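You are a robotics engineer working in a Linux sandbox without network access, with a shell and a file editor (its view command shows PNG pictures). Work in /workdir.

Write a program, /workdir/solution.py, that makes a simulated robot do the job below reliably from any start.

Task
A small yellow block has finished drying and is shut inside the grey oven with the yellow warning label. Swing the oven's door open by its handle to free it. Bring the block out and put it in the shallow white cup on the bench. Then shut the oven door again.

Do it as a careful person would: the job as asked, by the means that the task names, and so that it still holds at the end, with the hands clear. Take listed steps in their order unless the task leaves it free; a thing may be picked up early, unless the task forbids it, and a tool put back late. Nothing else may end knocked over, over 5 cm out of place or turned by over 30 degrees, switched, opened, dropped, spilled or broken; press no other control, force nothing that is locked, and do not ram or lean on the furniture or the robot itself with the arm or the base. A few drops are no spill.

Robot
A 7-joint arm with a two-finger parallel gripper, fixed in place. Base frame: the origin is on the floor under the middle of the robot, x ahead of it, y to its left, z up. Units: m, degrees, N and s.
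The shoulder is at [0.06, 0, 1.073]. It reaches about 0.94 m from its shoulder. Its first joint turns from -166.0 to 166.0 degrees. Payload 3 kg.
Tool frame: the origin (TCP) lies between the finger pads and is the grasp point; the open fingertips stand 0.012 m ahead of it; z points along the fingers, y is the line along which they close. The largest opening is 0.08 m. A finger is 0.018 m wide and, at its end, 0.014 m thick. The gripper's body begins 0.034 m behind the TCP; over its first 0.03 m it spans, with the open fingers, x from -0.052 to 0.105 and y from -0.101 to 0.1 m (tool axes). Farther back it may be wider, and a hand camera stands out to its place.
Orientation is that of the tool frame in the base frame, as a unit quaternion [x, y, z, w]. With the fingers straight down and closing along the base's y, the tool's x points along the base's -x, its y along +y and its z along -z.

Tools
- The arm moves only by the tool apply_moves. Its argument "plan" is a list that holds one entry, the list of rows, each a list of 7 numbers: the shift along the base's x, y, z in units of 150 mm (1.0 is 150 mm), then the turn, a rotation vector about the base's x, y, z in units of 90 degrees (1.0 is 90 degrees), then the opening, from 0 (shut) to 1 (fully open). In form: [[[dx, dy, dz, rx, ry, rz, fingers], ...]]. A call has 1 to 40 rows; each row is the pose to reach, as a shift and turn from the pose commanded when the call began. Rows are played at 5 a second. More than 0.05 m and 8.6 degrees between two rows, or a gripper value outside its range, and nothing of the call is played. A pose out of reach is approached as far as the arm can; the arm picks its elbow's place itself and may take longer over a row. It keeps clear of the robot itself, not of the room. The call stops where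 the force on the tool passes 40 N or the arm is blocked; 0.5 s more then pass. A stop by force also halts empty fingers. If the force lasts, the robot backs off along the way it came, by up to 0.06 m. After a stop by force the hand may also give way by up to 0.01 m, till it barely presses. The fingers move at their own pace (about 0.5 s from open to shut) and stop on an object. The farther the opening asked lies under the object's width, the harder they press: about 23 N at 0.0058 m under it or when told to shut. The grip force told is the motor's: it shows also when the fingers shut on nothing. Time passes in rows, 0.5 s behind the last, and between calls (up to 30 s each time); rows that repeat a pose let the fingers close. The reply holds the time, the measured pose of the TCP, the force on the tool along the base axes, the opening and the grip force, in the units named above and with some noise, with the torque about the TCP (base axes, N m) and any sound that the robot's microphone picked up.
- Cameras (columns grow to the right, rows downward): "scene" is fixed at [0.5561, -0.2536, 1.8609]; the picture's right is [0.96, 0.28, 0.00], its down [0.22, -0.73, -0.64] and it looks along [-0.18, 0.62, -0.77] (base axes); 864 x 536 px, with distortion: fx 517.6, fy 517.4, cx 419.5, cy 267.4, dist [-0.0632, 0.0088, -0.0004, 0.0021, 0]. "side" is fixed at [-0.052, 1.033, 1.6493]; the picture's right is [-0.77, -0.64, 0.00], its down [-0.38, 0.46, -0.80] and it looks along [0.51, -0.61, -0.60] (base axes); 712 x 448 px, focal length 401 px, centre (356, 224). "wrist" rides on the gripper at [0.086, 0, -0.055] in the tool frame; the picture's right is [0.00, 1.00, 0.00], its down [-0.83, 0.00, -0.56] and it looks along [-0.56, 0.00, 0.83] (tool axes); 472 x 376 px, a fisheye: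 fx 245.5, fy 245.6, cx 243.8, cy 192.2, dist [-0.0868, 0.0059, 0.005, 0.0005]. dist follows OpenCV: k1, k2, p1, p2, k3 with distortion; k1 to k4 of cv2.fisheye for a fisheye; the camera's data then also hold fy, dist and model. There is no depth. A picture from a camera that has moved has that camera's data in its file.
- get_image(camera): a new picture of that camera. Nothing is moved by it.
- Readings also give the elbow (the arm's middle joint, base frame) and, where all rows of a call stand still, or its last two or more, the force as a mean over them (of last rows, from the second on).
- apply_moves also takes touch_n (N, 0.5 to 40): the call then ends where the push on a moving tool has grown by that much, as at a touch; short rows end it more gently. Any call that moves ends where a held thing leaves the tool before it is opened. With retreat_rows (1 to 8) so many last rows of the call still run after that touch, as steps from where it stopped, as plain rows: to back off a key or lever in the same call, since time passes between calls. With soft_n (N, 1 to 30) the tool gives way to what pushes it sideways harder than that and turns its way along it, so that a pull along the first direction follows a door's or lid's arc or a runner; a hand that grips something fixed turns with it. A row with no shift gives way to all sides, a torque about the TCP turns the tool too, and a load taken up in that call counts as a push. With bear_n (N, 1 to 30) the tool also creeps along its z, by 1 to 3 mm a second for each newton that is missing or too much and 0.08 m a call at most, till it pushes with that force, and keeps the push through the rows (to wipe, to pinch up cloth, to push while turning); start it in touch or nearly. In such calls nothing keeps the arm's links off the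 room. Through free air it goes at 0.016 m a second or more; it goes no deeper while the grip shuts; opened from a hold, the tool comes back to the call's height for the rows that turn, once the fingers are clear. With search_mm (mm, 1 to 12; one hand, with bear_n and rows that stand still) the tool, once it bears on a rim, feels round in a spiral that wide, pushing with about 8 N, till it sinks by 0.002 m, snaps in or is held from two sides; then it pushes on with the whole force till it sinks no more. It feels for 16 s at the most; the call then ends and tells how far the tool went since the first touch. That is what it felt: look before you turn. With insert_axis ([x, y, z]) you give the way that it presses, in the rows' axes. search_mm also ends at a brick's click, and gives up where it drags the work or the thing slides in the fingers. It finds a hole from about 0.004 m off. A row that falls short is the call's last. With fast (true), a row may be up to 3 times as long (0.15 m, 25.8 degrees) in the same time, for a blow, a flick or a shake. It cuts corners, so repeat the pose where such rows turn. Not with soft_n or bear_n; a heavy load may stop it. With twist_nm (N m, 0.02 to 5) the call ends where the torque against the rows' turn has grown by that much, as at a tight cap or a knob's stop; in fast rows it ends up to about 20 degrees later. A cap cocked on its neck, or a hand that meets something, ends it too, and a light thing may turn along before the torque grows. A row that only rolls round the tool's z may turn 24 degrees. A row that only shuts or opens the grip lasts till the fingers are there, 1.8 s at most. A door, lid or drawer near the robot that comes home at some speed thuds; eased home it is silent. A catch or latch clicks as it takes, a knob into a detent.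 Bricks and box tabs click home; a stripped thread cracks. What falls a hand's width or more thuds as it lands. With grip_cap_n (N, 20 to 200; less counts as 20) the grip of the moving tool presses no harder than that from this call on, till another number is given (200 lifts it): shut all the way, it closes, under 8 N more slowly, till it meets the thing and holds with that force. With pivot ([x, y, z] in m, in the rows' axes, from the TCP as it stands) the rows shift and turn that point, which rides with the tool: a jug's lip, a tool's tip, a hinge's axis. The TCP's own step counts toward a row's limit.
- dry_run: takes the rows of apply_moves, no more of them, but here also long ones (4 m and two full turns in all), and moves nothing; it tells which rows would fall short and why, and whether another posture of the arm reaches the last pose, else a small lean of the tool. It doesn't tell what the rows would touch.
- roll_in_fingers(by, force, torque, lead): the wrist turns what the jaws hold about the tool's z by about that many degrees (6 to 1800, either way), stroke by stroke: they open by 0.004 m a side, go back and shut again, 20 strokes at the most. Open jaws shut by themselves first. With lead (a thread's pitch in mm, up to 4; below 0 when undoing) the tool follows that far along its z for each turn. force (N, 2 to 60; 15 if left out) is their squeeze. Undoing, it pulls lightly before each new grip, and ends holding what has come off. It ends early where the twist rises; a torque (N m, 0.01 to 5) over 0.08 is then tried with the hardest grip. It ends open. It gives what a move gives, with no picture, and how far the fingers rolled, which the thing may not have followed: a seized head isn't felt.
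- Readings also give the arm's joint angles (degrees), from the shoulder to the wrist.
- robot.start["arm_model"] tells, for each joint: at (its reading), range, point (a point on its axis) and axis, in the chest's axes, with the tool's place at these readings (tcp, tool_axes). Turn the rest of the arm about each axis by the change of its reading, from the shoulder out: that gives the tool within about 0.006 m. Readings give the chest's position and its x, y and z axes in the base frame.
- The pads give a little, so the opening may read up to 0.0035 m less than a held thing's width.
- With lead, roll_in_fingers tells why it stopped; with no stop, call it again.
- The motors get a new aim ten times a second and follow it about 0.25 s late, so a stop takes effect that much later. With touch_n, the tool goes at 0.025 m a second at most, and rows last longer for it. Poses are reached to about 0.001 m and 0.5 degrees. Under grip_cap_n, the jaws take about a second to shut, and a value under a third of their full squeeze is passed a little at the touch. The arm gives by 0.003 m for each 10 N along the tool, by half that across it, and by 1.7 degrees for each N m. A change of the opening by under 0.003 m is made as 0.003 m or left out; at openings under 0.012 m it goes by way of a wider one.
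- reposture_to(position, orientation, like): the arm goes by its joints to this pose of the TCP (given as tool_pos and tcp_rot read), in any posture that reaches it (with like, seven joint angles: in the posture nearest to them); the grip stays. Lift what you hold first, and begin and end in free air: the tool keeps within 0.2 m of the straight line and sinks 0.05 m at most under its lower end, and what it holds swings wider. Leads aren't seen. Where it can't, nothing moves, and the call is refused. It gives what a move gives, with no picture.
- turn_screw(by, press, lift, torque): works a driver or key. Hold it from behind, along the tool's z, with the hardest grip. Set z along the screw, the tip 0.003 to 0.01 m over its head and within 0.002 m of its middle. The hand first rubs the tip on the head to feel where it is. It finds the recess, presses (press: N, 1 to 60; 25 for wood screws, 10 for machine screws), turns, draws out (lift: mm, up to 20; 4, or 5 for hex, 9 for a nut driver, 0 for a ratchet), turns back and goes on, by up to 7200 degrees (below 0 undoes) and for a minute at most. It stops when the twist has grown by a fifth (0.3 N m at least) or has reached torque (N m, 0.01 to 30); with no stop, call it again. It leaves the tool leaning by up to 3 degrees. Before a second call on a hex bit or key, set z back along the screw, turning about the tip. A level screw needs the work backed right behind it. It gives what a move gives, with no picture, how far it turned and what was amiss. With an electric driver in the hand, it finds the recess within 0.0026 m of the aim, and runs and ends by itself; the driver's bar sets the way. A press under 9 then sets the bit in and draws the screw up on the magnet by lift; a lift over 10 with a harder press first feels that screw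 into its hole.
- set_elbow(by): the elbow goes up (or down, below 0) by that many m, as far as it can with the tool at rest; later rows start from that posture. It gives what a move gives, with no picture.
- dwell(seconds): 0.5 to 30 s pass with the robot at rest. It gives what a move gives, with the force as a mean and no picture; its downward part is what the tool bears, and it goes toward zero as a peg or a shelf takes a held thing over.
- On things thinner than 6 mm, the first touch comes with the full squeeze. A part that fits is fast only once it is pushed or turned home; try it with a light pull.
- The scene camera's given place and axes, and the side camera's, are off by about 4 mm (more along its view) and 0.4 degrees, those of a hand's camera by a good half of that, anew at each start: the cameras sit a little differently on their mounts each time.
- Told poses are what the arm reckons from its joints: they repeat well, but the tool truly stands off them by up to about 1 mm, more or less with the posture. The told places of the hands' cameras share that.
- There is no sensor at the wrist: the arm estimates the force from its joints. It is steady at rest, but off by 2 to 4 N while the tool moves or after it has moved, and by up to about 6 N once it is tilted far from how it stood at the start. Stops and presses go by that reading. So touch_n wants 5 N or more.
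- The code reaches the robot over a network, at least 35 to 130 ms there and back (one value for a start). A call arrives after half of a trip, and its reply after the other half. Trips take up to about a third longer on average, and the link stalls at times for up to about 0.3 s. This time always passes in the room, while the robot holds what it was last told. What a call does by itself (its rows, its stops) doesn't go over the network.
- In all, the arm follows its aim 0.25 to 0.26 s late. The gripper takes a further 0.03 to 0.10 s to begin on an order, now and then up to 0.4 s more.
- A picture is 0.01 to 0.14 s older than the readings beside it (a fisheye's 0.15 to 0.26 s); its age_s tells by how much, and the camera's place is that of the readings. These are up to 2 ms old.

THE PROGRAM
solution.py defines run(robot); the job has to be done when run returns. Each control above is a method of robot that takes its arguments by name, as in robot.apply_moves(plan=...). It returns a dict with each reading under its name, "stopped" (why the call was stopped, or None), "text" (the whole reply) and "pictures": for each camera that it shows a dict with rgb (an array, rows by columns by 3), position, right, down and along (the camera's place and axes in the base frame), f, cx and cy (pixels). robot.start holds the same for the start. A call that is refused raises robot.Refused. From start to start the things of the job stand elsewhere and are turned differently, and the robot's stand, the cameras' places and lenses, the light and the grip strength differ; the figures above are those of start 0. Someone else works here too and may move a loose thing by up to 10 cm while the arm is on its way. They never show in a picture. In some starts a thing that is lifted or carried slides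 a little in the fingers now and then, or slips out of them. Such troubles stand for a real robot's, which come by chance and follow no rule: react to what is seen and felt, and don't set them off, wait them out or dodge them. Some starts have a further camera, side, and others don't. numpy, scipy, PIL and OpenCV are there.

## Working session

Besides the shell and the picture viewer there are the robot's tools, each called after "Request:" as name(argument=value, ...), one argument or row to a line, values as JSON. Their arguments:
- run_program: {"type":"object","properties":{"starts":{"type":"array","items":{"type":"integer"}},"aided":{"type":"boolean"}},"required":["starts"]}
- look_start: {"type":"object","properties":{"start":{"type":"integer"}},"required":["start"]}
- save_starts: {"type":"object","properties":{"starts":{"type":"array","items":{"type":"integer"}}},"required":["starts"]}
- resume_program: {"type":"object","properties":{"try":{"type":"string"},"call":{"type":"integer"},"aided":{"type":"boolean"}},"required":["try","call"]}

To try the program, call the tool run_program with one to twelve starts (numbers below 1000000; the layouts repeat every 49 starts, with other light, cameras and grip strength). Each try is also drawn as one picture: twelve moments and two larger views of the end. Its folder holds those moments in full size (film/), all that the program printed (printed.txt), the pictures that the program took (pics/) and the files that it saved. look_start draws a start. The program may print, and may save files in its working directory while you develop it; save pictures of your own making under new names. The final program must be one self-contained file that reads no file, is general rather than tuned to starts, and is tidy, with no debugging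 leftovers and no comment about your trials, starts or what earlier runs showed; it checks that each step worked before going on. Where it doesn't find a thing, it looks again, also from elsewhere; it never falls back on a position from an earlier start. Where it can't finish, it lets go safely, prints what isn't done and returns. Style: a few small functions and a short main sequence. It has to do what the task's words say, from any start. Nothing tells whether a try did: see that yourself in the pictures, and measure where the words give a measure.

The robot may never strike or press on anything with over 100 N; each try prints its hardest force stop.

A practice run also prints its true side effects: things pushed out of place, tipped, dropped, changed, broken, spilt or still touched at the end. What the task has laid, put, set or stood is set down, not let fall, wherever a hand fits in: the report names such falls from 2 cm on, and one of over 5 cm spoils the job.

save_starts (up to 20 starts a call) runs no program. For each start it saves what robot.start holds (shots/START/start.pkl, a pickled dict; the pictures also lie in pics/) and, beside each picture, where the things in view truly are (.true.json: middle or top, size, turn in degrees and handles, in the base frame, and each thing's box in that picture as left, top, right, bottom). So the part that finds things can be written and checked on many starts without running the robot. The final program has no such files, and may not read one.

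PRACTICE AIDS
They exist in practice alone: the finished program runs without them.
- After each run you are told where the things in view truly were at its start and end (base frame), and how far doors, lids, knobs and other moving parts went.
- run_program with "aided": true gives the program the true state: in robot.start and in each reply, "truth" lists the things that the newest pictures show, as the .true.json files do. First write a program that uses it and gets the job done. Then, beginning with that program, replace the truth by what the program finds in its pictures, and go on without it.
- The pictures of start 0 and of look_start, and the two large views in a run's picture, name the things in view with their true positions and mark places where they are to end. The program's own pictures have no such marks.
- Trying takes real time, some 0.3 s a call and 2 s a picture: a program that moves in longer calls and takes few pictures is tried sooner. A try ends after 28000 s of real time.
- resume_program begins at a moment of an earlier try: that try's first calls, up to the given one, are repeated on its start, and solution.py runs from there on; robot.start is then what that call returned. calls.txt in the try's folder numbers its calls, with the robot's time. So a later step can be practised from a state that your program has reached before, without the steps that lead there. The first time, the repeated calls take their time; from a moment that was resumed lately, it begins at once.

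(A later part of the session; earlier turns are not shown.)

```bash
cd /workdir; ls -la . src dev runs; wc -l src/* dev/*; cat src/a_model.py
```

```text
.:
total 40
drwxr-xr-x  8 agent agent 4096 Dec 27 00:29 .
drwxr-xr-x 22 root  root  4096 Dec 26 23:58 ..
drwxr-xr-x  2 agent agent 4096 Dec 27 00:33 dev
drwxr-xr-x  2 agent agent 4096 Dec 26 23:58 pics
drwxr-xr-x  6 agent agent 4096 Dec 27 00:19 runs
drwxr-xr-x 62 agent agent 4096 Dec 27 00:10 shots
-rw-r--r--  1 agent agent 6193 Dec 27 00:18 solution.py
drwxr-xr-x  2 agent agent 4096 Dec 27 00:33 src
drwxr-xr-x  3 agent agent 4096 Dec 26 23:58 start0

dev:
total 30944
drwxr-xr-x 2 agent agent    4096 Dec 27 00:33 .
drwxr-xr-x 8 agent agent    4096 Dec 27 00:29 ..
-rw-r--r-- 1 agent agent     662 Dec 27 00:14 chk.py
-rw-r--r-- 1 agent agent   32513 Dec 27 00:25 data.pkl
-rw-r--r-- 1 agent agent    1034 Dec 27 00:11 e1.py
-rw-r--r-- 1 agent agent    1146 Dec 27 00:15 e2.py
-rw-r--r-- 1 agent agent    1509 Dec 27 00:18 e3.py
-rw-r--r-- 1 agent agent    1519 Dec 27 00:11 geo.py
-rw-r--r-- 1 agent agent    1089 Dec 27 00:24 idn.py
-rw-r--r-- 1 agent agent     610 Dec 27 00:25 idn2.py
-rw-r--r-- 1 agent agent    1318 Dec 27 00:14 kin.py
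-rw-r--r-- 1 agent agent    3366 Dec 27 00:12 lib0.py
-rw-r--r-- 1 agent agent 4587957 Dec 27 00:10 m0.png
-rw-r--r-- 1 agent agent 4622441 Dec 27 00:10 m1.png
-rw-r--r-- 1 agent agent 4421458 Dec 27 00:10 m2.png
-rw-r--r-- 1 agent agent 4429121 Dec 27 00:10 m3.png
-rw-r--r-- 1 agent agent     465 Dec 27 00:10 mont.py
-rw-r--r-- 1 agent agent     558 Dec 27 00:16 o1.py
-rw-r--r-- 1 agent agent     841 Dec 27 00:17 o2.py
-rw-r--r-- 1 agent agent    1692 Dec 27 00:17 o3.py
-rw-r--r-- 1 agent agent     757 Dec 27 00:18 o4.py
-rw-r--r-- 1 agent agent     910 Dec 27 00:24 o5.py
-rw-r--r-- 1 agent agent    1010 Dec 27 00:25 o6.py
-rw-r--r-- 1 agent agent     922 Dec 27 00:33 o7.py
-rw-r--r-- 1 agent agent    1440 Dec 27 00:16 ov.py
-rw-r--r-- 1 agent agent    1205 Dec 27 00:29 pl.py
-rw-r--r-- 1 agent agent 2079110 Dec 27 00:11 r.png
-rw-r--r-- 1 agent agent     609 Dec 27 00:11 rect.py
-rw-r--r-- 1 agent agent 4602984 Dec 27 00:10 s0.png
-rw-r--r-- 1 agent agent 3073517 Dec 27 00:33 t.png
-rw-r--r-- 1 agent agent     915 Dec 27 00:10 tab.py
-rw-r--r-- 1 agent agent     568 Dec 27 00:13 tile.py
-rw-r--r-- 1 agent agent 3721691 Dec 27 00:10 w0.png

runs:
total 24
drwxr-xr-x 6 agent agent 4096 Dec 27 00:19 .
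drwxr-xr-x 8 agent agent 4096 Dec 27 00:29 ..
drwxr-xr-x 4 agent agent 4096 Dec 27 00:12 004_start0
drwxr-xr-x 4 agent agent 4096 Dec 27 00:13 005_start0
drwxr-xr-x 4 agent agent 4096 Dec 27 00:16 006_start0
drwxr-xr-x 4 agent agent 4096 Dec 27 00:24 007_start50

src:
total 32
drwxr-xr-x 2 agent agent  4096 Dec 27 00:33 .
drwxr-xr-x 8 agent agent  4096 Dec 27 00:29 ..
-rw-r--r-- 1 agent agent 12567 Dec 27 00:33 a_model.py
-rw-r--r-- 1 agent agent  5612 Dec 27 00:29 b_plan.py
     262 src/a_model.py
     101 src/b_plan.py
      10 dev/chk.py
       2 dev/data.pkl
      20 dev/e1.py
      18 dev/e2.py
      27 dev/e3.py
      34 dev/geo.py
      18 dev/idn.py
      10 dev/idn2.py
      23 dev/kin.py
      65 dev/lib0.py
   14805 dev/m0.png
   15300 dev/m1.png
   15919 dev/m2.png
   15347 dev/m3.png
       9 dev/mont.py
      11 dev/o1.py
      15 dev/o2.py
      27 dev/o3.py
      12 dev/o4.py
      15 dev/o5.py
      16 dev/o6.py
      20 dev/o7.py
      28 dev/ov.py
      20 dev/pl.py
   11296 dev/r.png
       9 dev/rect.py
   15376 dev/s0.png
   12040 dev/t.png
      14 dev/tab.py
       8 dev/tile.py
   16447 dev/w0.png
  117324 total
"""Open the drying oven, put its yellow block into the white cup and shut the oven again.

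The oven is found by its yellow label. Everything else is reckoned in the oven's frame: the origin
lies on the floor under the door's hinge, x points into the oven, y toward the handle and z up.
Each move is first tried on a model of the arm and the bench, and each step is checked afterwards.
Units are m, degrees and N.
"""
import itertools
from collections import namedtuple

import cv2
import numpy as np
from scipy.optimize import least_squares
from scipy.spatial.transform import Rotation

# ---------------------------------------------------------------- sizes of the things

BENCH_Z, SHELF_Z, OVEN_FLOOR_Z, BENCH_EDGE_X = 0.80, 1.02, 0.93, -0.28
LABEL_MIDDLE, LABEL_HALF = np.array([0.001, 0.167, 1.150]), np.array([0.0, 0.055, 0.025])
RED_PARTS = np.array([[0.016, 0.212, 0.865], [0.010, 0.361, 0.865]])  # display and switch
HANDLE_X, HANDLE_Y, HANDLE_WIDTH = -0.036, 0.380, 0.012
CUP_RADIUS, CUP_RIM_Z, CUP_FLOOR_Z = 0.0485, 0.845, 0.804
BLOCK_SIZE, BLOCK_ROUNDING = (0.050, 0.035, 0.025), 0.004

# Obstacles: lowest corner, highest corner and the radius by which the box is grown.
BENCH = [
    ((-3, -3, 0), (3, 3, BENCH_Z), 0),                  # bench top and all that is lower
    ((0.016, 0.002, 0.8), (0.41, 0.028, 1.231), 0),     # oven: hinge wall
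    ((0.016, 0.396, 0.8), (0.41, 0.422, 1.231), 0),     # handle wall
    ((0.016, 0.002, 1.2), (0.41, 0.422, 1.231), 0),     # roof
    ((0.016, 0.002, 0.8), (0.41, 0.422, OVEN_FLOOR_Z), 0),
    ((0.023, 0.002, 1.0), (0.41, 0.422, SHELF_Z), 0),
    ((0.008, 0.35, 0.85), (0.016, 0.372, 0.88), 0.008),  # power switch
    ((-0.115, 0.65, 0.8), (0.22, 0.85, 0.88), 0.005),   # balance and its glass case
    ((-0.02, 0.645, 0.8), (0.22, 0.855, 1.12), 0.005),
    ((-0.04, -0.7, 0.8), (0.5, -0.21, 1.35), 0),        # tester
    ((-0.08, 1.2, 0.8), (0.5, 2.0, 1.25), 0),           # parcel scale
    ((0.18, -3, 1.231), (3, 3, 3), 0),                  # chimney and wall shelf
    ((-3, -3, 0), (-1.35, 3, 3), 0),                    # far side of the aisle
]
DOOR = [
    ((0.001, 0.0, 0.915), (0.015, 0.422, 1.231), 0),
    ((HANDLE_X, HANDLE_Y, 1.08), (0, HANDLE_Y, 1.20), HANDLE_WIDTH / 2),
]
MAST = [((-0.22, 0.16, -0.4), (-0.22, 0.16, 0.4), 0.04),  # the robot's mast, from the shoulder
        ((-0.18, 0.18, 0.47), (-0.18, 0.18, 0.47), 0.12)]

# ---------------------------------------------------------------- the arm's model

# For each joint: offset along x, offset along z, twist, and sign and zero of its reading.
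JOINTS = [(0, 0, 0, 1, 0), (0, 0, -90, 1, 0), (0, 0.316, 90, 1, 0), (0.0825, 0, 90, -1, 0),
          (-0.0825, 0.384, -90, 1, 0), (0, 0, 90, -1, 180), (0.088, 0, 90, 1, 45)]
JOINT_SIGNS = np.array([joint[3] for joint in JOINTS])
JOINT_RANGE = np.array([(-164, 164), (-99, 99), (-164, 164), (28, 172), (-164, 164), (-33, 160),
                        (-209, 119)], float).T
WRIST_TO_TCP, FULL_OPENING, TOOL = 0.207, 0.08, 7
CAMERA_PLACE, CAMERA_PITCH = np.array([0.086, 0, -0.055]), 34.0
FINGERS_DOWN = np.diag([-1.0, 1.0, -1.0])

# Balls that cover the robot: x, y, z and radius in mm, in the frame of their link.
LINK_BALLS = {
    0: [(0, 0, -160, 62), (0, 0, -95, 60), (0, -30, -30, 60), (0, -75, 0, 57)],
    1: [(0, 0, 30, 60), (0, 0, 75, 57), (0, -60, 40, 57), (0, -120, 10, 58), (0, -170, 0, 58)],
    2: [(0, 0, -100, 60), (20, 10, -55, 57), (55, 40, -25, 55), (82, 60, 0, 53)],
    3: [(0, 0, 0, 55), (0, 0, 60, 53), (-40, 35, 35, 55), (-75, 70, 5, 57), (-82, 110, 0, 57)],
    4: [(0, 0, -230, 57), (0, 30, -190, 52), (0, 65, -150, 38), (0, 80, -110, 36),
        (0, 88, -65, 38), (0, 85, -5, 50), (0, 40, 0, 50)],
    5: [(0, 0, 0, 50), (45, 0, 0, 47), (88, 45, 0, 48), (88, 5, 0, 48)],
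}
HAND_BALLS = (
    [(0, 0, z, 46) for z in (-180, -155, -132)] + [(x, -68, -130, 24) for x in (-15, 15)]
    + [(0, 75, -118, 14), (0, 0, -105, 33), (95, 0, -67, 22), (60, 0, -83, 12)]
    + [(0, y, z, 25) for y in range(-80, 81, 32) for z in (-88, -60)]
    + [(x, y, -43, 9) for x in (-10, 10) for y in (-94, -70, -48, -24, 0, 24, 48, 70, 94)]
    + [(-45, y, -54, 9) for y in (-9, 9)] + [(-38, 0, -68, 20)])
FINGER_BALLS = [(x, y, z, 5) for x in (-5, 5)  # y counts from the pad's face
                for y, z in ((5, 8), (9.5, 8), (9.5, -3), (15.5, -14), (21.5, -25))]


def ball_table():
    """One row for each ball: link, x, y, z, radius, side of its finger and the room it wants."""
    rows = [(link, *ball, 0, 12) for link, balls in LINK_BALLS.items() for ball in balls]
    rows += [(TOOL, *ball, 0, 6) for ball in HAND_BALLS]
    rows += [(TOOL, x, side * y, z, r, side, 2) for side in (-1, 1) for x, y, z, r in FINGER_BALLS]
    link, x, y, z, radius, side, room = np.array(rows).T
    return link.astype(int), np.c_[x, y, z] / 1000, radius / 1000, side, room / 1000


BALL_LINK, BALL_PLACE, BALL_RADIUS, BALL_SIDE, BALL_ROOM = ball_table()

# A path is an array of poses with these columns; DOOR_ANGLE and GAP say how the door and the
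# fingers stand at that pose.
X, Y, Z, YAW, TILT, LEAN, DOOR_ANGLE, GAP = range(8)


class Trouble(Exception):
    """A step has not worked."""


def turn(axis, degrees):
    """Rotation matrices about X, Y or Z."""
    angle = np.radians(degrees)
    i, j = (axis + 1) % 3, (axis + 2) % 3
    matrix = np.zeros(np.shape(angle) + (3, 3))
    matrix[..., axis, axis] = 1
    matrix[..., i, i] = matrix[..., j, j] = np.cos(angle)
    matrix[..., j, i], matrix[..., i, j] = np.sin(angle), -np.sin(angle)
    return matrix


def turned(matrix, vector):
    return (matrix @ np.asarray(vector, float)[..., None])[..., 0]


def columns(*values):
    return np.stack(np.broadcast_arrays(*values), -1).astype(float)


def pose_at(place, yaw, tilt, lean, door, gap):
    return columns(*np.moveaxis(place, -1, 0), yaw, tilt, lean, door, gap)


def tool_axes(pose):
    """The fingers point down, then lean sideways, tilt toward +x and turn about the vertical."""
    return (turn(Z, pose[..., YAW]) @ turn(Y, -pose[..., TILT]) @ turn(X, pose[..., LEAN])
            @ FINGERS_DOWN)


def shifted(pose, shift):
    moved = pose.copy()
    moved[..., :3] += shift
    return moved


def backed_off(pose, distance):
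    return shifted(pose, -distance * tool_axes(pose)[..., Z])


def through(corners, steps):
    """Straight legs through the corners, each with its number of steps."""
    legs = [corners[0][..., None, :]]
    for start, end, count in zip(corners, corners[1:], steps):
        share = np.arange(1, count + 1)[:, None] / count
        legs.append(start[..., None, :] + share * (end - start)[..., None, :])
    return np.concatenate(legs, -2)


def box_distance(points, low, high, radius):
    """Distance of points (x, y and z first) from a grown box, below zero inside it."""
    over = [np.maximum(np.float32(a) - p, p - np.float32(b)) for p, a, b in zip(points, low, high)]
    outside = np.sqrt(sum(np.maximum(o, 0) ** 2 for o in over))
    return outside + np.minimum(np.maximum(np.maximum(over[0], over[1]), over[2]), 0) - radius


class Model:
    """Where the robot, the door and the cup stand in the oven's frame."""

    def __init__(self, shoulder):
        self.shoulder = shoulder
        self.oven = np.zeros(3)  # x and y of the hinge, and the oven's yaw, in the base frame
        self.door = 0.0
        self.cup = None

    def from_base(self, point):
        return (point - np.r_[self.oven[:2], 0]) @ turn(Z, self.oven[2])

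    def to_base(self, pose):
        """Place and axes of the tool in the base frame."""
        heading = turn(Z, self.oven[2])
        return turned(heading, pose[..., :3]) + np.r_[self.oven[:2], 0], heading @ tool_axes(pose)

    def frames(self, joints):
        """Origins and axes of the seven links and of the tool."""
        place, axes = self.from_base(self.shoulder), turn(Z, -self.oven[2])
        places, all_axes = [], []
        for angle, (a, d, twist, sign, zero) in zip(np.moveaxis(joints, -1, 0), JOINTS):
            axes = axes @ turn(X, twist) @ turn(Z, 0 * angle)
            place = place + a * axes[..., X] + d * axes[..., Z]
            axes = axes @ turn(Z, sign * angle + zero)
            places.append(place)
            all_axes.append(axes)
        places.append(place + WRIST_TO_TCP * axes[..., Z])
        all_axes.append(axes @ turn(Z, 135))
        return np.stack(places, -2), np.stack(all_axes, -3)

    def reach(self, joints, pose, rounds):
        """Move the joints to the pose by the least motion, as the arm's own control does."""
        goal = tool_axes(pose)
        for _ in range(rounds):
            places, axes = self.frames(joints)
            hinges = axes[:, :TOOL, :, Z] * JOINT_SIGNS[:, None]
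            effect = np.concatenate(
                [np.cross(hinges, places[:, TOOL:] - places[:, :TOOL]), 0.3 * hinges], -1)
            error = np.c_[pose[:, :3] - places[:, TOOL],
                          0.15 * np.cross(axes[:, TOOL], goal, axis=1).sum(-1)]
            damped = effect.swapaxes(1, 2) @ effect + 1e-5 * np.eye(6)
            step = np.degrees(effect @ np.linalg.solve(damped, error[..., None]))[..., 0]
            step /= np.maximum(1, np.abs(step).max(1, keepdims=True) / 30)
            joints = np.clip(joints + step, *JOINT_RANGE)
        return joints

    def follow(self, joints, paths):
        """The joints at each pose of each path."""
        track = [joints]
        for pose in paths.swapaxes(0, 1)[1:]:
            track.append(self.reach(track[-1], pose, 3))
        return np.stack(track, 1)

    def balls(self, track, gap):
        places, axes = self.frames(track)
        points = np.empty((3,) + track.shape[:-1] + BALL_LINK.shape, np.float32)
        for link in set(BALL_LINK):
            part = BALL_LINK == link
            spots = axes[..., link, :, :] @ BALL_PLACE[part].T + places[..., link, :, None]
            if link == TOOL:
                spots += axes[..., TOOL, :, Y, None] * (np.asarray(gap)[..., None, None] / 2
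                                                        * BALL_SIDE[part])
            points[..., part] = np.moveaxis(spots, -2, 0)
        return points

    def clearance(self, track, door, gap):
        """The free room round each ball at each posture of a track."""
        x, y, z = points = self.balls(track, gap)
        mast = [(self.from_base(self.shoulder + low), self.from_base(self.shoulder + high), radius)
                for low, high, radius in MAST]
        angle = np.radians(door, dtype=np.float32)[..., None]
        on_door = (x * np.cos(angle) + y * np.sin(angle), y * np.cos(angle) - x * np.sin(angle), z)
        free = np.ones_like(x)
        for where, boxes in ((points, BENCH + mast), (on_door, DOOR)):
            for box in boxes:
                np.minimum(free, box_distance(where, *box), out=free)
        if self.cup is not None:
            off_wall = np.hypot(x - self.cup[X], y - self.cup[Y]) - CUP_RADIUS
            free = np.minimum(free, np.hypot(off_wall, np.maximum(z - CUP_RIM_Z + 0.0015, 0)) - 0.0015)
        far = (BALL_LINK >= 5) & (BALL_SIDE == 0)
        for ball in np.flatnonzero(BALL_LINK <= 2):
            apart = np.sqrt(((points[..., far] - points[..., ball, None]) ** 2).sum(0))
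            free[..., far] = np.minimum(free[..., far], apart - BALL_RADIUS[ball] - 0.02)
        return free - BALL_RADIUS

    def risk(self, track, door, gap):
        """A cost for each track, which is FORBIDDEN or more if the track cannot be driven."""
        room = self.clearance(track, door, gap).min(-2) / BALL_ROOM - 0.5
        to_stops = np.minimum(track - JOINT_RANGE[0], JOINT_RANGE[1] - track).min(-2) / 6 - 1
        margins = np.concatenate([room, to_stops], -1)
        fault = np.maximum(-margins, 0).max(-1)
        near = np.exp(-np.maximum(margins, 0))
        return near.max(-1) + 0.3 * near.sum(-1) + (fault > 0) * (FORBIDDEN + 10 * fault)

    def path_cost(self, joints, paths):
        track = self.follow(joints, paths)
        places, axes = self.frames(track)
        miss = (np.abs(places[..., TOOL, :] - paths[..., :3]).max((1, 2))
                + 0.1 * np.abs(axes[..., TOOL, :, :] - tool_axes(paths)).max((1, 2, 3)))
        jerks = np.abs(np.diff(track, axis=1, prepend=track[:, :1])).max(2)
        cost = ((jerks / 25) ** 4).sum(1) + (miss > 0.002) * (10 * FORBIDDEN + 1000 * miss)
        reached = miss <= 0.002
        cost[reached] += self.risk(track[reached], paths[reached, :, DOOR_ANGLE],
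                                   paths[reached, :, GAP])
        return cost
```

```bash
cd /workdir; cat src/b_plan.py; cat dev/geo.py dev/ov.py dev/pl.py dev/lib0.py
```

```text
# ---------------------------------------------------------------- planning

FORBIDDEN = 100.0
RANDOM = np.random.default_rng(0)
USUAL_POSTURES = np.array([(-60, -60, -70, 50, -150, -10, -190), (60, 50, 70, 150, 150, 130, 100)])

# A task has free numbers within bounds; draw(numbers) gives paths and what is disliked about them.
Task = namedtuple("Task", "name bounds draw")
Plan = namedtuple("Plan", "path joints numbers cost")


def evolve(judge, people, spread, rounds, brood=160):
    """Breed rows toward the least cost; judge(rows) gives the rows, put right, and their costs."""
    people, costs = judge(people)
    for share in np.geomspace(0.25, 0.02, rounds):
        best = np.argsort(costs)[:max(4, int(100 * share))]
        parents = people[RANDOM.choice(best, brood)]
        changed = RANDOM.random(parents.shape) < 0.6
        young, young_costs = judge(parents + share * spread * changed * RANDOM.normal(size=parents.shape))
        people, costs = np.r_[people[best], young], np.r_[costs[best], young_costs]
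    return people[costs.argmin()], costs.min()


def plan(model, task, joints, stay=False, rounds=16, tries=3):
    """The best path for a task and the posture to begin it in (the present one, with stay)."""
    low, high = np.array(task.bounds, float).T

    def judge(rows):
        numbers = np.clip(rows[:, 7:], low, high)
        paths, dislike = task.draw(*numbers.T)
        starts = model.reach(np.tile(joints, (len(rows), 1)) if stay else rows[:, :7], paths[:, 0], 12)
        detour = np.linalg.norm(starts - joints, axis=1) / 400
        return np.c_[starts, numbers], model.path_cost(starts, paths) + dislike + detour

    for _ in range(tries):
        numbers = RANDOM.uniform(low, high, (1200, len(low)))
        postures = RANDOM.uniform(*USUAL_POSTURES, (len(numbers), 7))
        reach_out = model.to_base(task.draw(*numbers.T)[0][:, 0])[0] - model.shoulder
        postures[:, 0] += np.degrees(np.arctan2(reach_out[:, Y], reach_out[:, X]))
        postures[::4] = joints
        best, cost = evolve(judge, np.c_[postures, numbers], np.r_[[120] * 7, high - low], rounds)
        if cost < FORBIDDEN:
            return Plan(task.draw(*best[7:, None])[0][0], best[:7], best[7:], cost)
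    raise Trouble(f"there is no clear way to {task.name}")


def plan_transfer(model, start, end, gap):
    """Postures that lead from one posture to another, clear of everything."""
    def judge(rows):
        rows = np.clip(rows, *np.tile(JOINT_RANGE, 2))
        ends = [np.broadcast_to(q, rows[:, :7].shape) for q in (start, end)]
        track = through([ends[0], rows[:, :7], rows[:, 7:], ends[1]], [12, 12, 12])
        room = model.clearance(track, model.door, gap) - 0.02
        fault = np.maximum(-(room - allowed).min((1, 2)), 0)
        near = np.exp(-np.maximum(room, -0.02).min(2) / 0.015).mean(1)
        steps = np.diff(track, axis=1)
        length = np.sqrt(36 * (steps ** 2).sum((1, 2))) / 200
        stride = np.linalg.norm(np.diff(model.frames(track)[0][..., TOOL, :], axis=1), axis=2).max(1)
        return rows, 3 * near + length + (stride / 0.06) ** 4 + (fault > 0) * FORBIDDEN * (1 + 10 * fault)

    allowed = np.minimum(model.clearance(np.array([start, end]), model.door, gap).min(0) - 0.023, 0)
    straight = np.r_[(2 * start + end) / 3, (start + 2 * end) / 3]
    for spread in (25, 45, 70):
        rows = straight + RANDOM.normal(size=(400, 14)) * RANDOM.uniform(0, spread, (400, 1))
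        rows[0] = straight
        best, cost = evolve(judge, rows, np.full(14, 3 * spread), 10, brood=100)
        if cost < FORBIDDEN:
            return [start, best[:7], best[7:], end]
    raise Trouble("there is no clear way for the arm")


def look_task(model, target, distance, headings, slopes):
    """Aim the wrist camera at a target, from within a range of headings and downward slopes."""
    def draw(flip, heading, slope, far, aside):
        sight = turned(turn(Z, heading) @ turn(Y, slope), [1, 0, 0])
        upright = flip > 0
        pose = pose_at(target - far[:, None] * sight, heading + aside + 180 * upright,
                       np.where(upright, -1, 1) * (90 - slope) - CAMERA_PITCH, 0, model.door, FULL_OPENING)
        pose = shifted(pose, -turned(tool_axes(pose), CAMERA_PLACE))
        off_middle = sum(((v - np.mean(r)) / np.ptp(r)) ** 2
                         for v, r in ((heading, headings), (slope, slopes), (far, distance)))
        return pose[:, None], off_middle + (aside / 40) ** 2
    return Task("a place to look from", [(-1, 1), headings, slopes, distance, (-20, 20)], draw)


def door_task(start, ends):
    """Take the handle with the door at start, swing it to an angle within ends, and back off."""
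    def draw(end, height, *attitude):
        share = np.linspace(0, 1, 17)
        blend = np.array([(1 - share) ** 2, 2 * share * (1 - share), share ** 2])
        tilt, askew = np.array(attitude[:3]).T @ blend, np.array(attitude[3:]).T @ blend
        angle = start + (end - start)[:, None] * share
        bar = turned(turn(Z, angle), columns(HANDLE_X, HANDLE_Y, height[:, None]))
        arc = pose_at(bar, angle + askew, tilt, 0, angle, 0.04)
        paths = np.concatenate([backed_off(arc[:, :1], 0.07), backed_off(arc[:, :1], 0.03), arc,
                                backed_off(arc[:, -1:], 0.03), backed_off(arc[:, -1:], 0.07)], 1)
        twisting = np.ptp(tilt, axis=1) ** 2 + np.ptp(askew, axis=1) ** 2
        return paths, (max(ends) - end) / 25 + twisting / 60 ** 2 + ((askew / 45) ** 2).mean(1)
    return Task("swing the door", [ends, (1.11, 1.178)] + [(15, 80)] * 3 + [(-55, 55)] * 3, draw)


import pickle,json,glob,numpy as np,cv2
def load(s):
    d=pickle.load(open(f'/workdir/shots/{s}/start.pkl','rb'))
    th={}
    for f in glob.glob(f'/workdir/shots/{s}/pics/*.true.json'):
        for t in json.load(open(f))['things']: th[t['name']]=t
    return d,th
def frame(D):
    """oven frame: x into the oven, y toward handle, z up; origin pivot on floor"""
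    c=np.array(D['centre']);p=np.array(D['pivot'])
    a=np.degrees(np.arctan2(*(c-p)[1::-1]))-90+2+0*D['now']
    a=np.radians(round(a/45)*45)
    R=np.array([[np.cos(a),-np.sin(a),0],[np.sin(a),np.cos(a),0],[0,0,1]])
    return np.array([p[0],p[1],0]),R,a
def project(pic,P):
    P=np.asarray(P,float)
    Rc=np.array([pic['right'],pic['down'],pic['along']])
    q=(P-pic['position'])@Rc.T
    k=pic.get('dist');
    if pic.get('model')=='fisheye':
        r=np.hypot(q[...,0],q[...,1]);t=np.arctan2(r,q[...,2]);t2=t*t
        s=t*(1+t2*(k[0]+t2*(k[1]+t2*(k[2]+t2*k[3]))))/np.maximum(r,1e-9)
        x,y=q[...,0]*s,q[...,1]*s
    else:
        x,y=q[...,0]/q[...,2],q[...,1]/q[...,2]
        if k is not None:
            r2=x*x+y*y;g=1+r2*(k[0]+r2*(k[1]+r2*k[4]))
            x,y=x*g+2*k[2]*x*y+k[3]*(r2+2*x*x),y*g+k[2]*(r2+2*y*y)+2*k[3]*x*y
    return np.stack([pic['f']*x+pic['cx'],pic.get('fy',pic['f'])*y+pic['cy']],-1)
def warp(pic,o,ex,ey,nx,ny):
    I,J=np.meshgrid(np.arange(nx),np.arange(ny))
    P=o+I[...,None]*ex+J[...,None]*ey
    uv=project(pic,P).astype(np.float32)
    return cv2.remap(pic['rgb'],uv[...,0],uv[...,1],cv2.INTER_CUBIC)
from geo import *
import itertools
def rd(f):
    p=json.load(open(f[:-4]+'.json'));p={k:(np.array(v) if isinstance(v,list) else v) for k,v in p.items()};p['rgb']=cv2.imread(f)[:,:,::-1].copy();return p
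def canvas(p,k,gam=.7):
    im=cv2.resize(p['rgb'][:,:,::-1],None,fx=k,fy=k,interpolation=cv2.INTER_CUBIC)
    return (255*(im/255.)**gam).astype(np.uint8)
def poly(im,p,P,k,col=(0,255,0)):
    P=np.asarray(P);ok=(P-p['position'])@p['along']>.02
    uv=(project(p,P)+.5)*k-.5
    for i in range(len(P)-1):
        if ok[i] and ok[i+1] and np.abs(uv[i:i+2]).max()<5000: cv2.line(im,tuple((uv[i]*16).astype(int)),tuple((uv[i+1]*16).astype(int)),col,1,cv2.LINE_AA,4)
def box(im,p,lo,hi,o,R,k,col=(0,255,0)):
    C=[np.array(c) for c in itertools.product(*zip(lo,hi))]
    for a,b in itertools.combinations(C,2):
        if (a!=b).sum()==1: poly(im,p,o+np.linspace(a,b,30)@R.T,k,col)
def ring(im,p,c,r,k,col=(0,0,255)):
    t=np.linspace(0,2*np.pi,60);poly(im,p,np.array(c)+r*np.c_[np.cos(t),np.sin(t),0*t],k,col)
def ray(p,uv):
    from scipy.optimize import least_squares
    Rc=np.array([p['right'],p['down'],p['along']])
    f=lambda a:project(p,p['position']+np.r_[a,1]@Rc)-uv
    d=np.r_[least_squares(f,[0,0]).x,1]@Rc;return d/np.linalg.norm(d)
def tri(obs):
    A=np.zeros((3,3));b=np.zeros(3)
    for p,uv in obs:
        d=ray(p,np.array(uv,float));M=np.eye(3)-np.outer(d,d);A+=M;b+=M@p['position']
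    return np.linalg.solve(A,b)
import sys,time
from geo import load,frame
exec(''.join(open('/workdir/src/'+f).read() for f in ('a_model.py','b_plan.py')))
np.set_printoptions(precision=3,suppress=True,linewidth=180)
def setup(s):
    d,th=load(s);o,R,a=frame(th['drying oven door']);m=Model(np.array([.06,0,1.073]));m.oven=np.array([o[0],o[1],np.degrees(a)])
    if 'glue cup' in th: m.cup=m.from_base(np.array(th['glue cup']['top']))
    return m,np.array(d['joint angles'])
def report(m,p):
    tr=m.follow(p.joints[None],p.path[None]);c=m.clearance(tr,p.path[None,:,DOOR_ANGLE],p.path[None,:,GAP])[0]
    g=[c[:,BALL_ROOM==r].min()*1000 for r in (.012,.006,.002)]
    return 'cost %.2f clr %.0f %.0f %.0f lim %.0f step %.0f'%(p.cost,*g,np.minimum(tr-JOINT_RANGE[0],JOINT_RANGE[1]-tr).min(),np.abs(np.diff(tr[0],axis=0,prepend=tr[0,:1])).max())
if __name__=='__main__':
    seen=set()
    for s in range(49):
        m,q=setup(s);key=tuple(m.oven.round(2))
        if key in seen: continue
        seen.add(key);t=time.time()
        try: p=plan(m,door_task(0,(80,100)),q);print(s,m.from_base(m.shoulder)[:2],report(m,p),p.numbers.round(2),p.joints.round(),'%.1fs'%(time.time()-t),flush=True)
        except Trouble as e: print(s,e)
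import numpy as np, pickle, time
from scipy.spatial.transform import Rotation as Rot, Slerp
from scipy.optimize import least_squares
np.set_printoptions(precision=4,suppress=True,linewidth=160)
def Rz(d): return Rot.from_euler('z',d,degrees=True).as_matrix()
def Ry(d): return Rot.from_euler('y',d,degrees=True).as_matrix()
DOWN=np.diag([-1.,1,-1])
def tool(yaw,tilt,roll=0): return Rz(yaw)@Ry(-tilt)@DOWN@Rz(roll)
class Arm:
    def __init__(s,start):
        m=start['arm_model'];c=np.array(start['chest position'])
        s.at=np.array(m['at']);s.rng=np.array(m['range']);s.pt=np.array(m['point'])+c;s.ax=np.array(m['axis'])
        s.ax/=np.linalg.norm(s.ax,axis=1)[:,None]
        s.tcp=np.array(m['tcp'])+c;s.R=np.array(m['tool_axes']).T
    def fk(s,q):
        R=np.eye(3);t=np.zeros(3);pts=[]
        Rs=Rot.from_rotvec(s.ax*np.radians(q-s.at)[:,None]).as_matrix()
        for i in range(7):
            pts.append(R@s.pt[i]+t)
            t=t+R@(s.pt[i]-Rs[i]@s.pt[i]);R=R@Rs[i]
        return R@s.tcp+t,R@s.R,np.array(pts)
    def ik(s,p,R,q0,w=1e-4):
        def f(q):
            a,B,_=s.fk(q)
            return np.r_[a-p,0.3*Rot.from_matrix(B@R.T).as_rotvec(),w*np.radians(q-q0)*10]
        r=least_squares(f,np.clip(q0,s.rng[:,0]+3,s.rng[:,1]-3),bounds=(s.rng[:,0]+2,s.rng[:,1]-2))
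        return r.x,np.linalg.norm(r.fun[:6])
class Bot:
    def __init__(s,robot):
        s.r=robot;s.last=robot.start;s.grip=1.0;s.log=[]
        s.truth={}
        s.note(robot.start)
    def note(s,o,tag=''):
        if 'tcp_rot' in o: s.last=o
        for t in o.get('truth',[]) or []: s.truth[t['name']]=t
        s.log.append((tag,{k:v for k,v in o.items()}))
        print(tag,'t',o.get('time'),'p',o.get('tool_pos'),'q',o.get('joint angles'),'F',o.get('ft_force'),'M',o.get('moment'),'w',o.get('gripper_width'),o.get('grasp_force'),'stop',o.get('stopped'),'pics',list(o.get('pictures',{})))
        return o
    @property
    def p(s): return np.array(s.last['tool_pos'])
    @property
    def R(s): return Rot.from_quat(s.last['tcp_rot']).as_matrix()
    @property
    def q(s): return np.array(s.last['joint angles'])
    def rows(s,poses,grip=None):
        g=s.grip if grip is None else grip
        return [[*((p-s.p)/.15),*(Rot.from_matrix(R@s.R.T).as_rotvec(degrees=True)/90),g] for p,R in poses]
    def path(s,poses,grip=None,tag='path',**k):
        if grip is not None: s.grip=grip
        for i in range(0,len(poses),40):
            o=s.note(s.r.apply_moves(plan=[[[float(v) for v in r] for r in s.rows(poses[i:i+40])]],**k),tag)
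            if o['stopped']: break
        return o
    def line(s,p,R=None,step=.03,turn=6,hold=1):
        R=s.R if R is None else R
        v=Rot.from_matrix(R@s.R.T).as_rotvec()
        n=int(max(1,np.ceil(np.linalg.norm(p-s.p)/step),np.ceil(np.degrees(np.linalg.norm(v))/turn)))
        return [(s.p+(p-s.p)*t,Rot.from_rotvec(v*t).as_matrix()@s.R) for t in np.r_[np.arange(1,n+1)/n,np.ones(hold)]]
    def go(s,p,R=None,grip=None,step=.03,tag='go',**k): return s.path(s.line(np.array(p),R,step),grip,tag,**k)
    def pic(s,c): return s.note(s.r.get_image(camera=c),'pic '+c)
    def save(s,n='log.pkl'): pickle.dump(s.log,open(n,'wb'))
def oven(D):
    c=np.array(D['centre']);p=np.array(D['pivot'])
    a=round((np.degrees(np.arctan2(*(c-p)[1::-1]))-90+2-D['now'])/45)*45
    return np.array([p[0],p[1],0]),a
```

```bash
cd /workdir; ls runs/006_start0 runs/006_start0/pics runs/005_start0/pics; cat dev/e1.py dev/e2.py dev/tile.py; python3 dev/tile.py dev/t.png 3 640 runs/006_start0/pics/*wrist.png
```

```text
runs/005_start0/pics:
000_scene.json
000_scene.png
000_side.json
000_side.png
000_wrist.json
000_wrist.png
003_wrist.json
003_wrist.png
005_wrist.json
005_wrist.png
008_wrist.json
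008_wrist.png
010_wrist.json
010_wrist.png
012_wrist.json
012_wrist.png
013_scene.json
013_scene.png
014_side.json
014_side.png
016_scene.json
016_scene.png
018_scene.json
018_scene.png
020_scene.json
020_scene.png
022_scene.json
022_scene.png
027_scene.json
027_scene.png
028_side.json
028_side.png

runs/006_start0:
calls.txt
film
film.png
log.pkl
pics
printed.txt
solution.py

runs/006_start0/pics:
033_wrist.json
033_wrist.png
034_scene.json
034_scene.png
035_side.json
035_side.png
037_wrist.json
037_wrist.png
039_wrist.json
039_wrist.png
042_wrist.json
042_wrist.png
044_wrist.json
044_wrist.png
046_wrist.json
046_wrist.png
049_wrist.json
049_wrist.png
051_wrist.json
051_wrist.png
053_wrist.json
053_wrist.png
056_wrist.json
056_wrist.png
058_wrist.json
058_wrist.png
059_scene.json
059_scene.png
060_side.json
060_side.png
062_scene.json
062_scene.png
063_side.json
063_side.png
def run(robot):
    b=Bot(robot);arm=Arm(robot.start)
    o,a=oven(b.truth['drying oven door']);W=lambda v:o+Rz(a)@np.array(v)
    try:
        print(robot.dry_run(plan=[[[0,0,-1,0,0,0,1],[5,0,-1,0,0,0,1]]]))
        b.go(W([-.22,.33,1.22]),tool(a,45));r=b.pic('wrist');print(r['text'])
        b.go(W([-.14,.38,1.22]),tool(a,50));b.pic('wrist')
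        h=np.array([-.036,.3804,1.15])
        b.go(W(h+[-.06,0,.04]),tool(a,55),grip=.6);b.pic('wrist')
        b.go(W(h),step=.01);b.pic('wrist')
        r=b.path([(b.p,b.R)]*4,grip=0);print(r['text'])
        b.pic('wrist');b.pic('scene');b.pic('side')
        for lo,hi in [(0,6),(6,30),(30,60),(60,95)]:
            r=b.path([(W(Rz(t)@h),tool(a+t*.8,55-t*.2)) for t in np.linspace(lo,hi,11)[1:]],tag='arc');print(r['text'])
            if r['stopped']:break
            b.pic('scene');print(b.truth['drying oven door'])
        b.path([(b.p,b.R)]*4,grip=.6)
        b.go(b.p-b.R[:,2]*.06);b.go(b.p+[0,0,.16])
        b.pic('scene');b.pic('side');print(b.truth)
    finally: b.save()
def run(robot):
    b=Bot(robot)
    o,a=np.array([.758,.39,0]),45;W=lambda v:o+Rz(a)@np.array(v)
    def rep(q):
        T=frames(q)[7];t=time.time()
        try:
            r=robot.reposture_to(position=list(T[:3,3]),orientation=list(Rot.from_matrix(T[:3,:3]).as_quat()),like=[float(v) for v in q])
        except robot.Refused as e: print('refused',e);return
        b.note(r,'rep');print('  asked',q,time.time()-t);return r
    try:
        q,e=ik(W([-.25,.33,1.36]),tool(a,30,180),np.array([60,-10,0,100,0,60,-150.]));print(rep(q)['text'])
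        q,e=ik(W([-.14,.25,1.15]),tool(a,55,180),np.array([60,-10,0,100,0,10,-160.]));print(e);rep(q)
        b.pic('wrist');b.pic('scene');b.pic('side')
        for v,y,t in [([-.08,.25,1.10],0,60),([-.08,.33,1.10],0,60),([-.08,.2,1.10],0,60),([-.05,.25,1.05],0,60),([-.05,.25,1.17],0,60),([-.1,.40,1.12],0,45),([-.12,.46,1.02],0,30),([-.1,.52,.96],0,15),([-.16,.46,.92],0,10),([-.20,.52,.90],0,10)]:
            b.go(W(v),tool(a+y,t,180),step=.02);b.pic('wrist')
        b.pic('scene');b.pic('side')
        b.go(W([-.25,.45,1.2]),tool(a,30,180));b.pic('scene');b.pic('side')
    finally: b.save()
import sys,cv2,numpy as np
out,cols,w=sys.argv[1],int(sys.argv[2]),int(sys.argv[3]);ims=[]
for f in sys.argv[4:]:
    im=cv2.imread(f);im=cv2.resize(im,(w,int(w*im.shape[0]/im.shape[1])),interpolation=cv2.INTER_CUBIC if w>im.shape[1] else cv2.INTER_AREA)
    cv2.putText(im,'/'.join(f.split('/')[-3::2])[:-4],(4,14),0,.45,(0,255,0));ims.append(im)
h=max(i.shape[0] for i in ims);ims=[np.pad(i,((0,h-i.shape[0]),(0,0),(0,0))) for i in ims]
while len(ims)%cols: ims.append(ims[0]*0)
cv2.imwrite(out,np.vstack([np.hstack(ims[i:i+cols]) for i in range(0,len(ims),cols)]))
```

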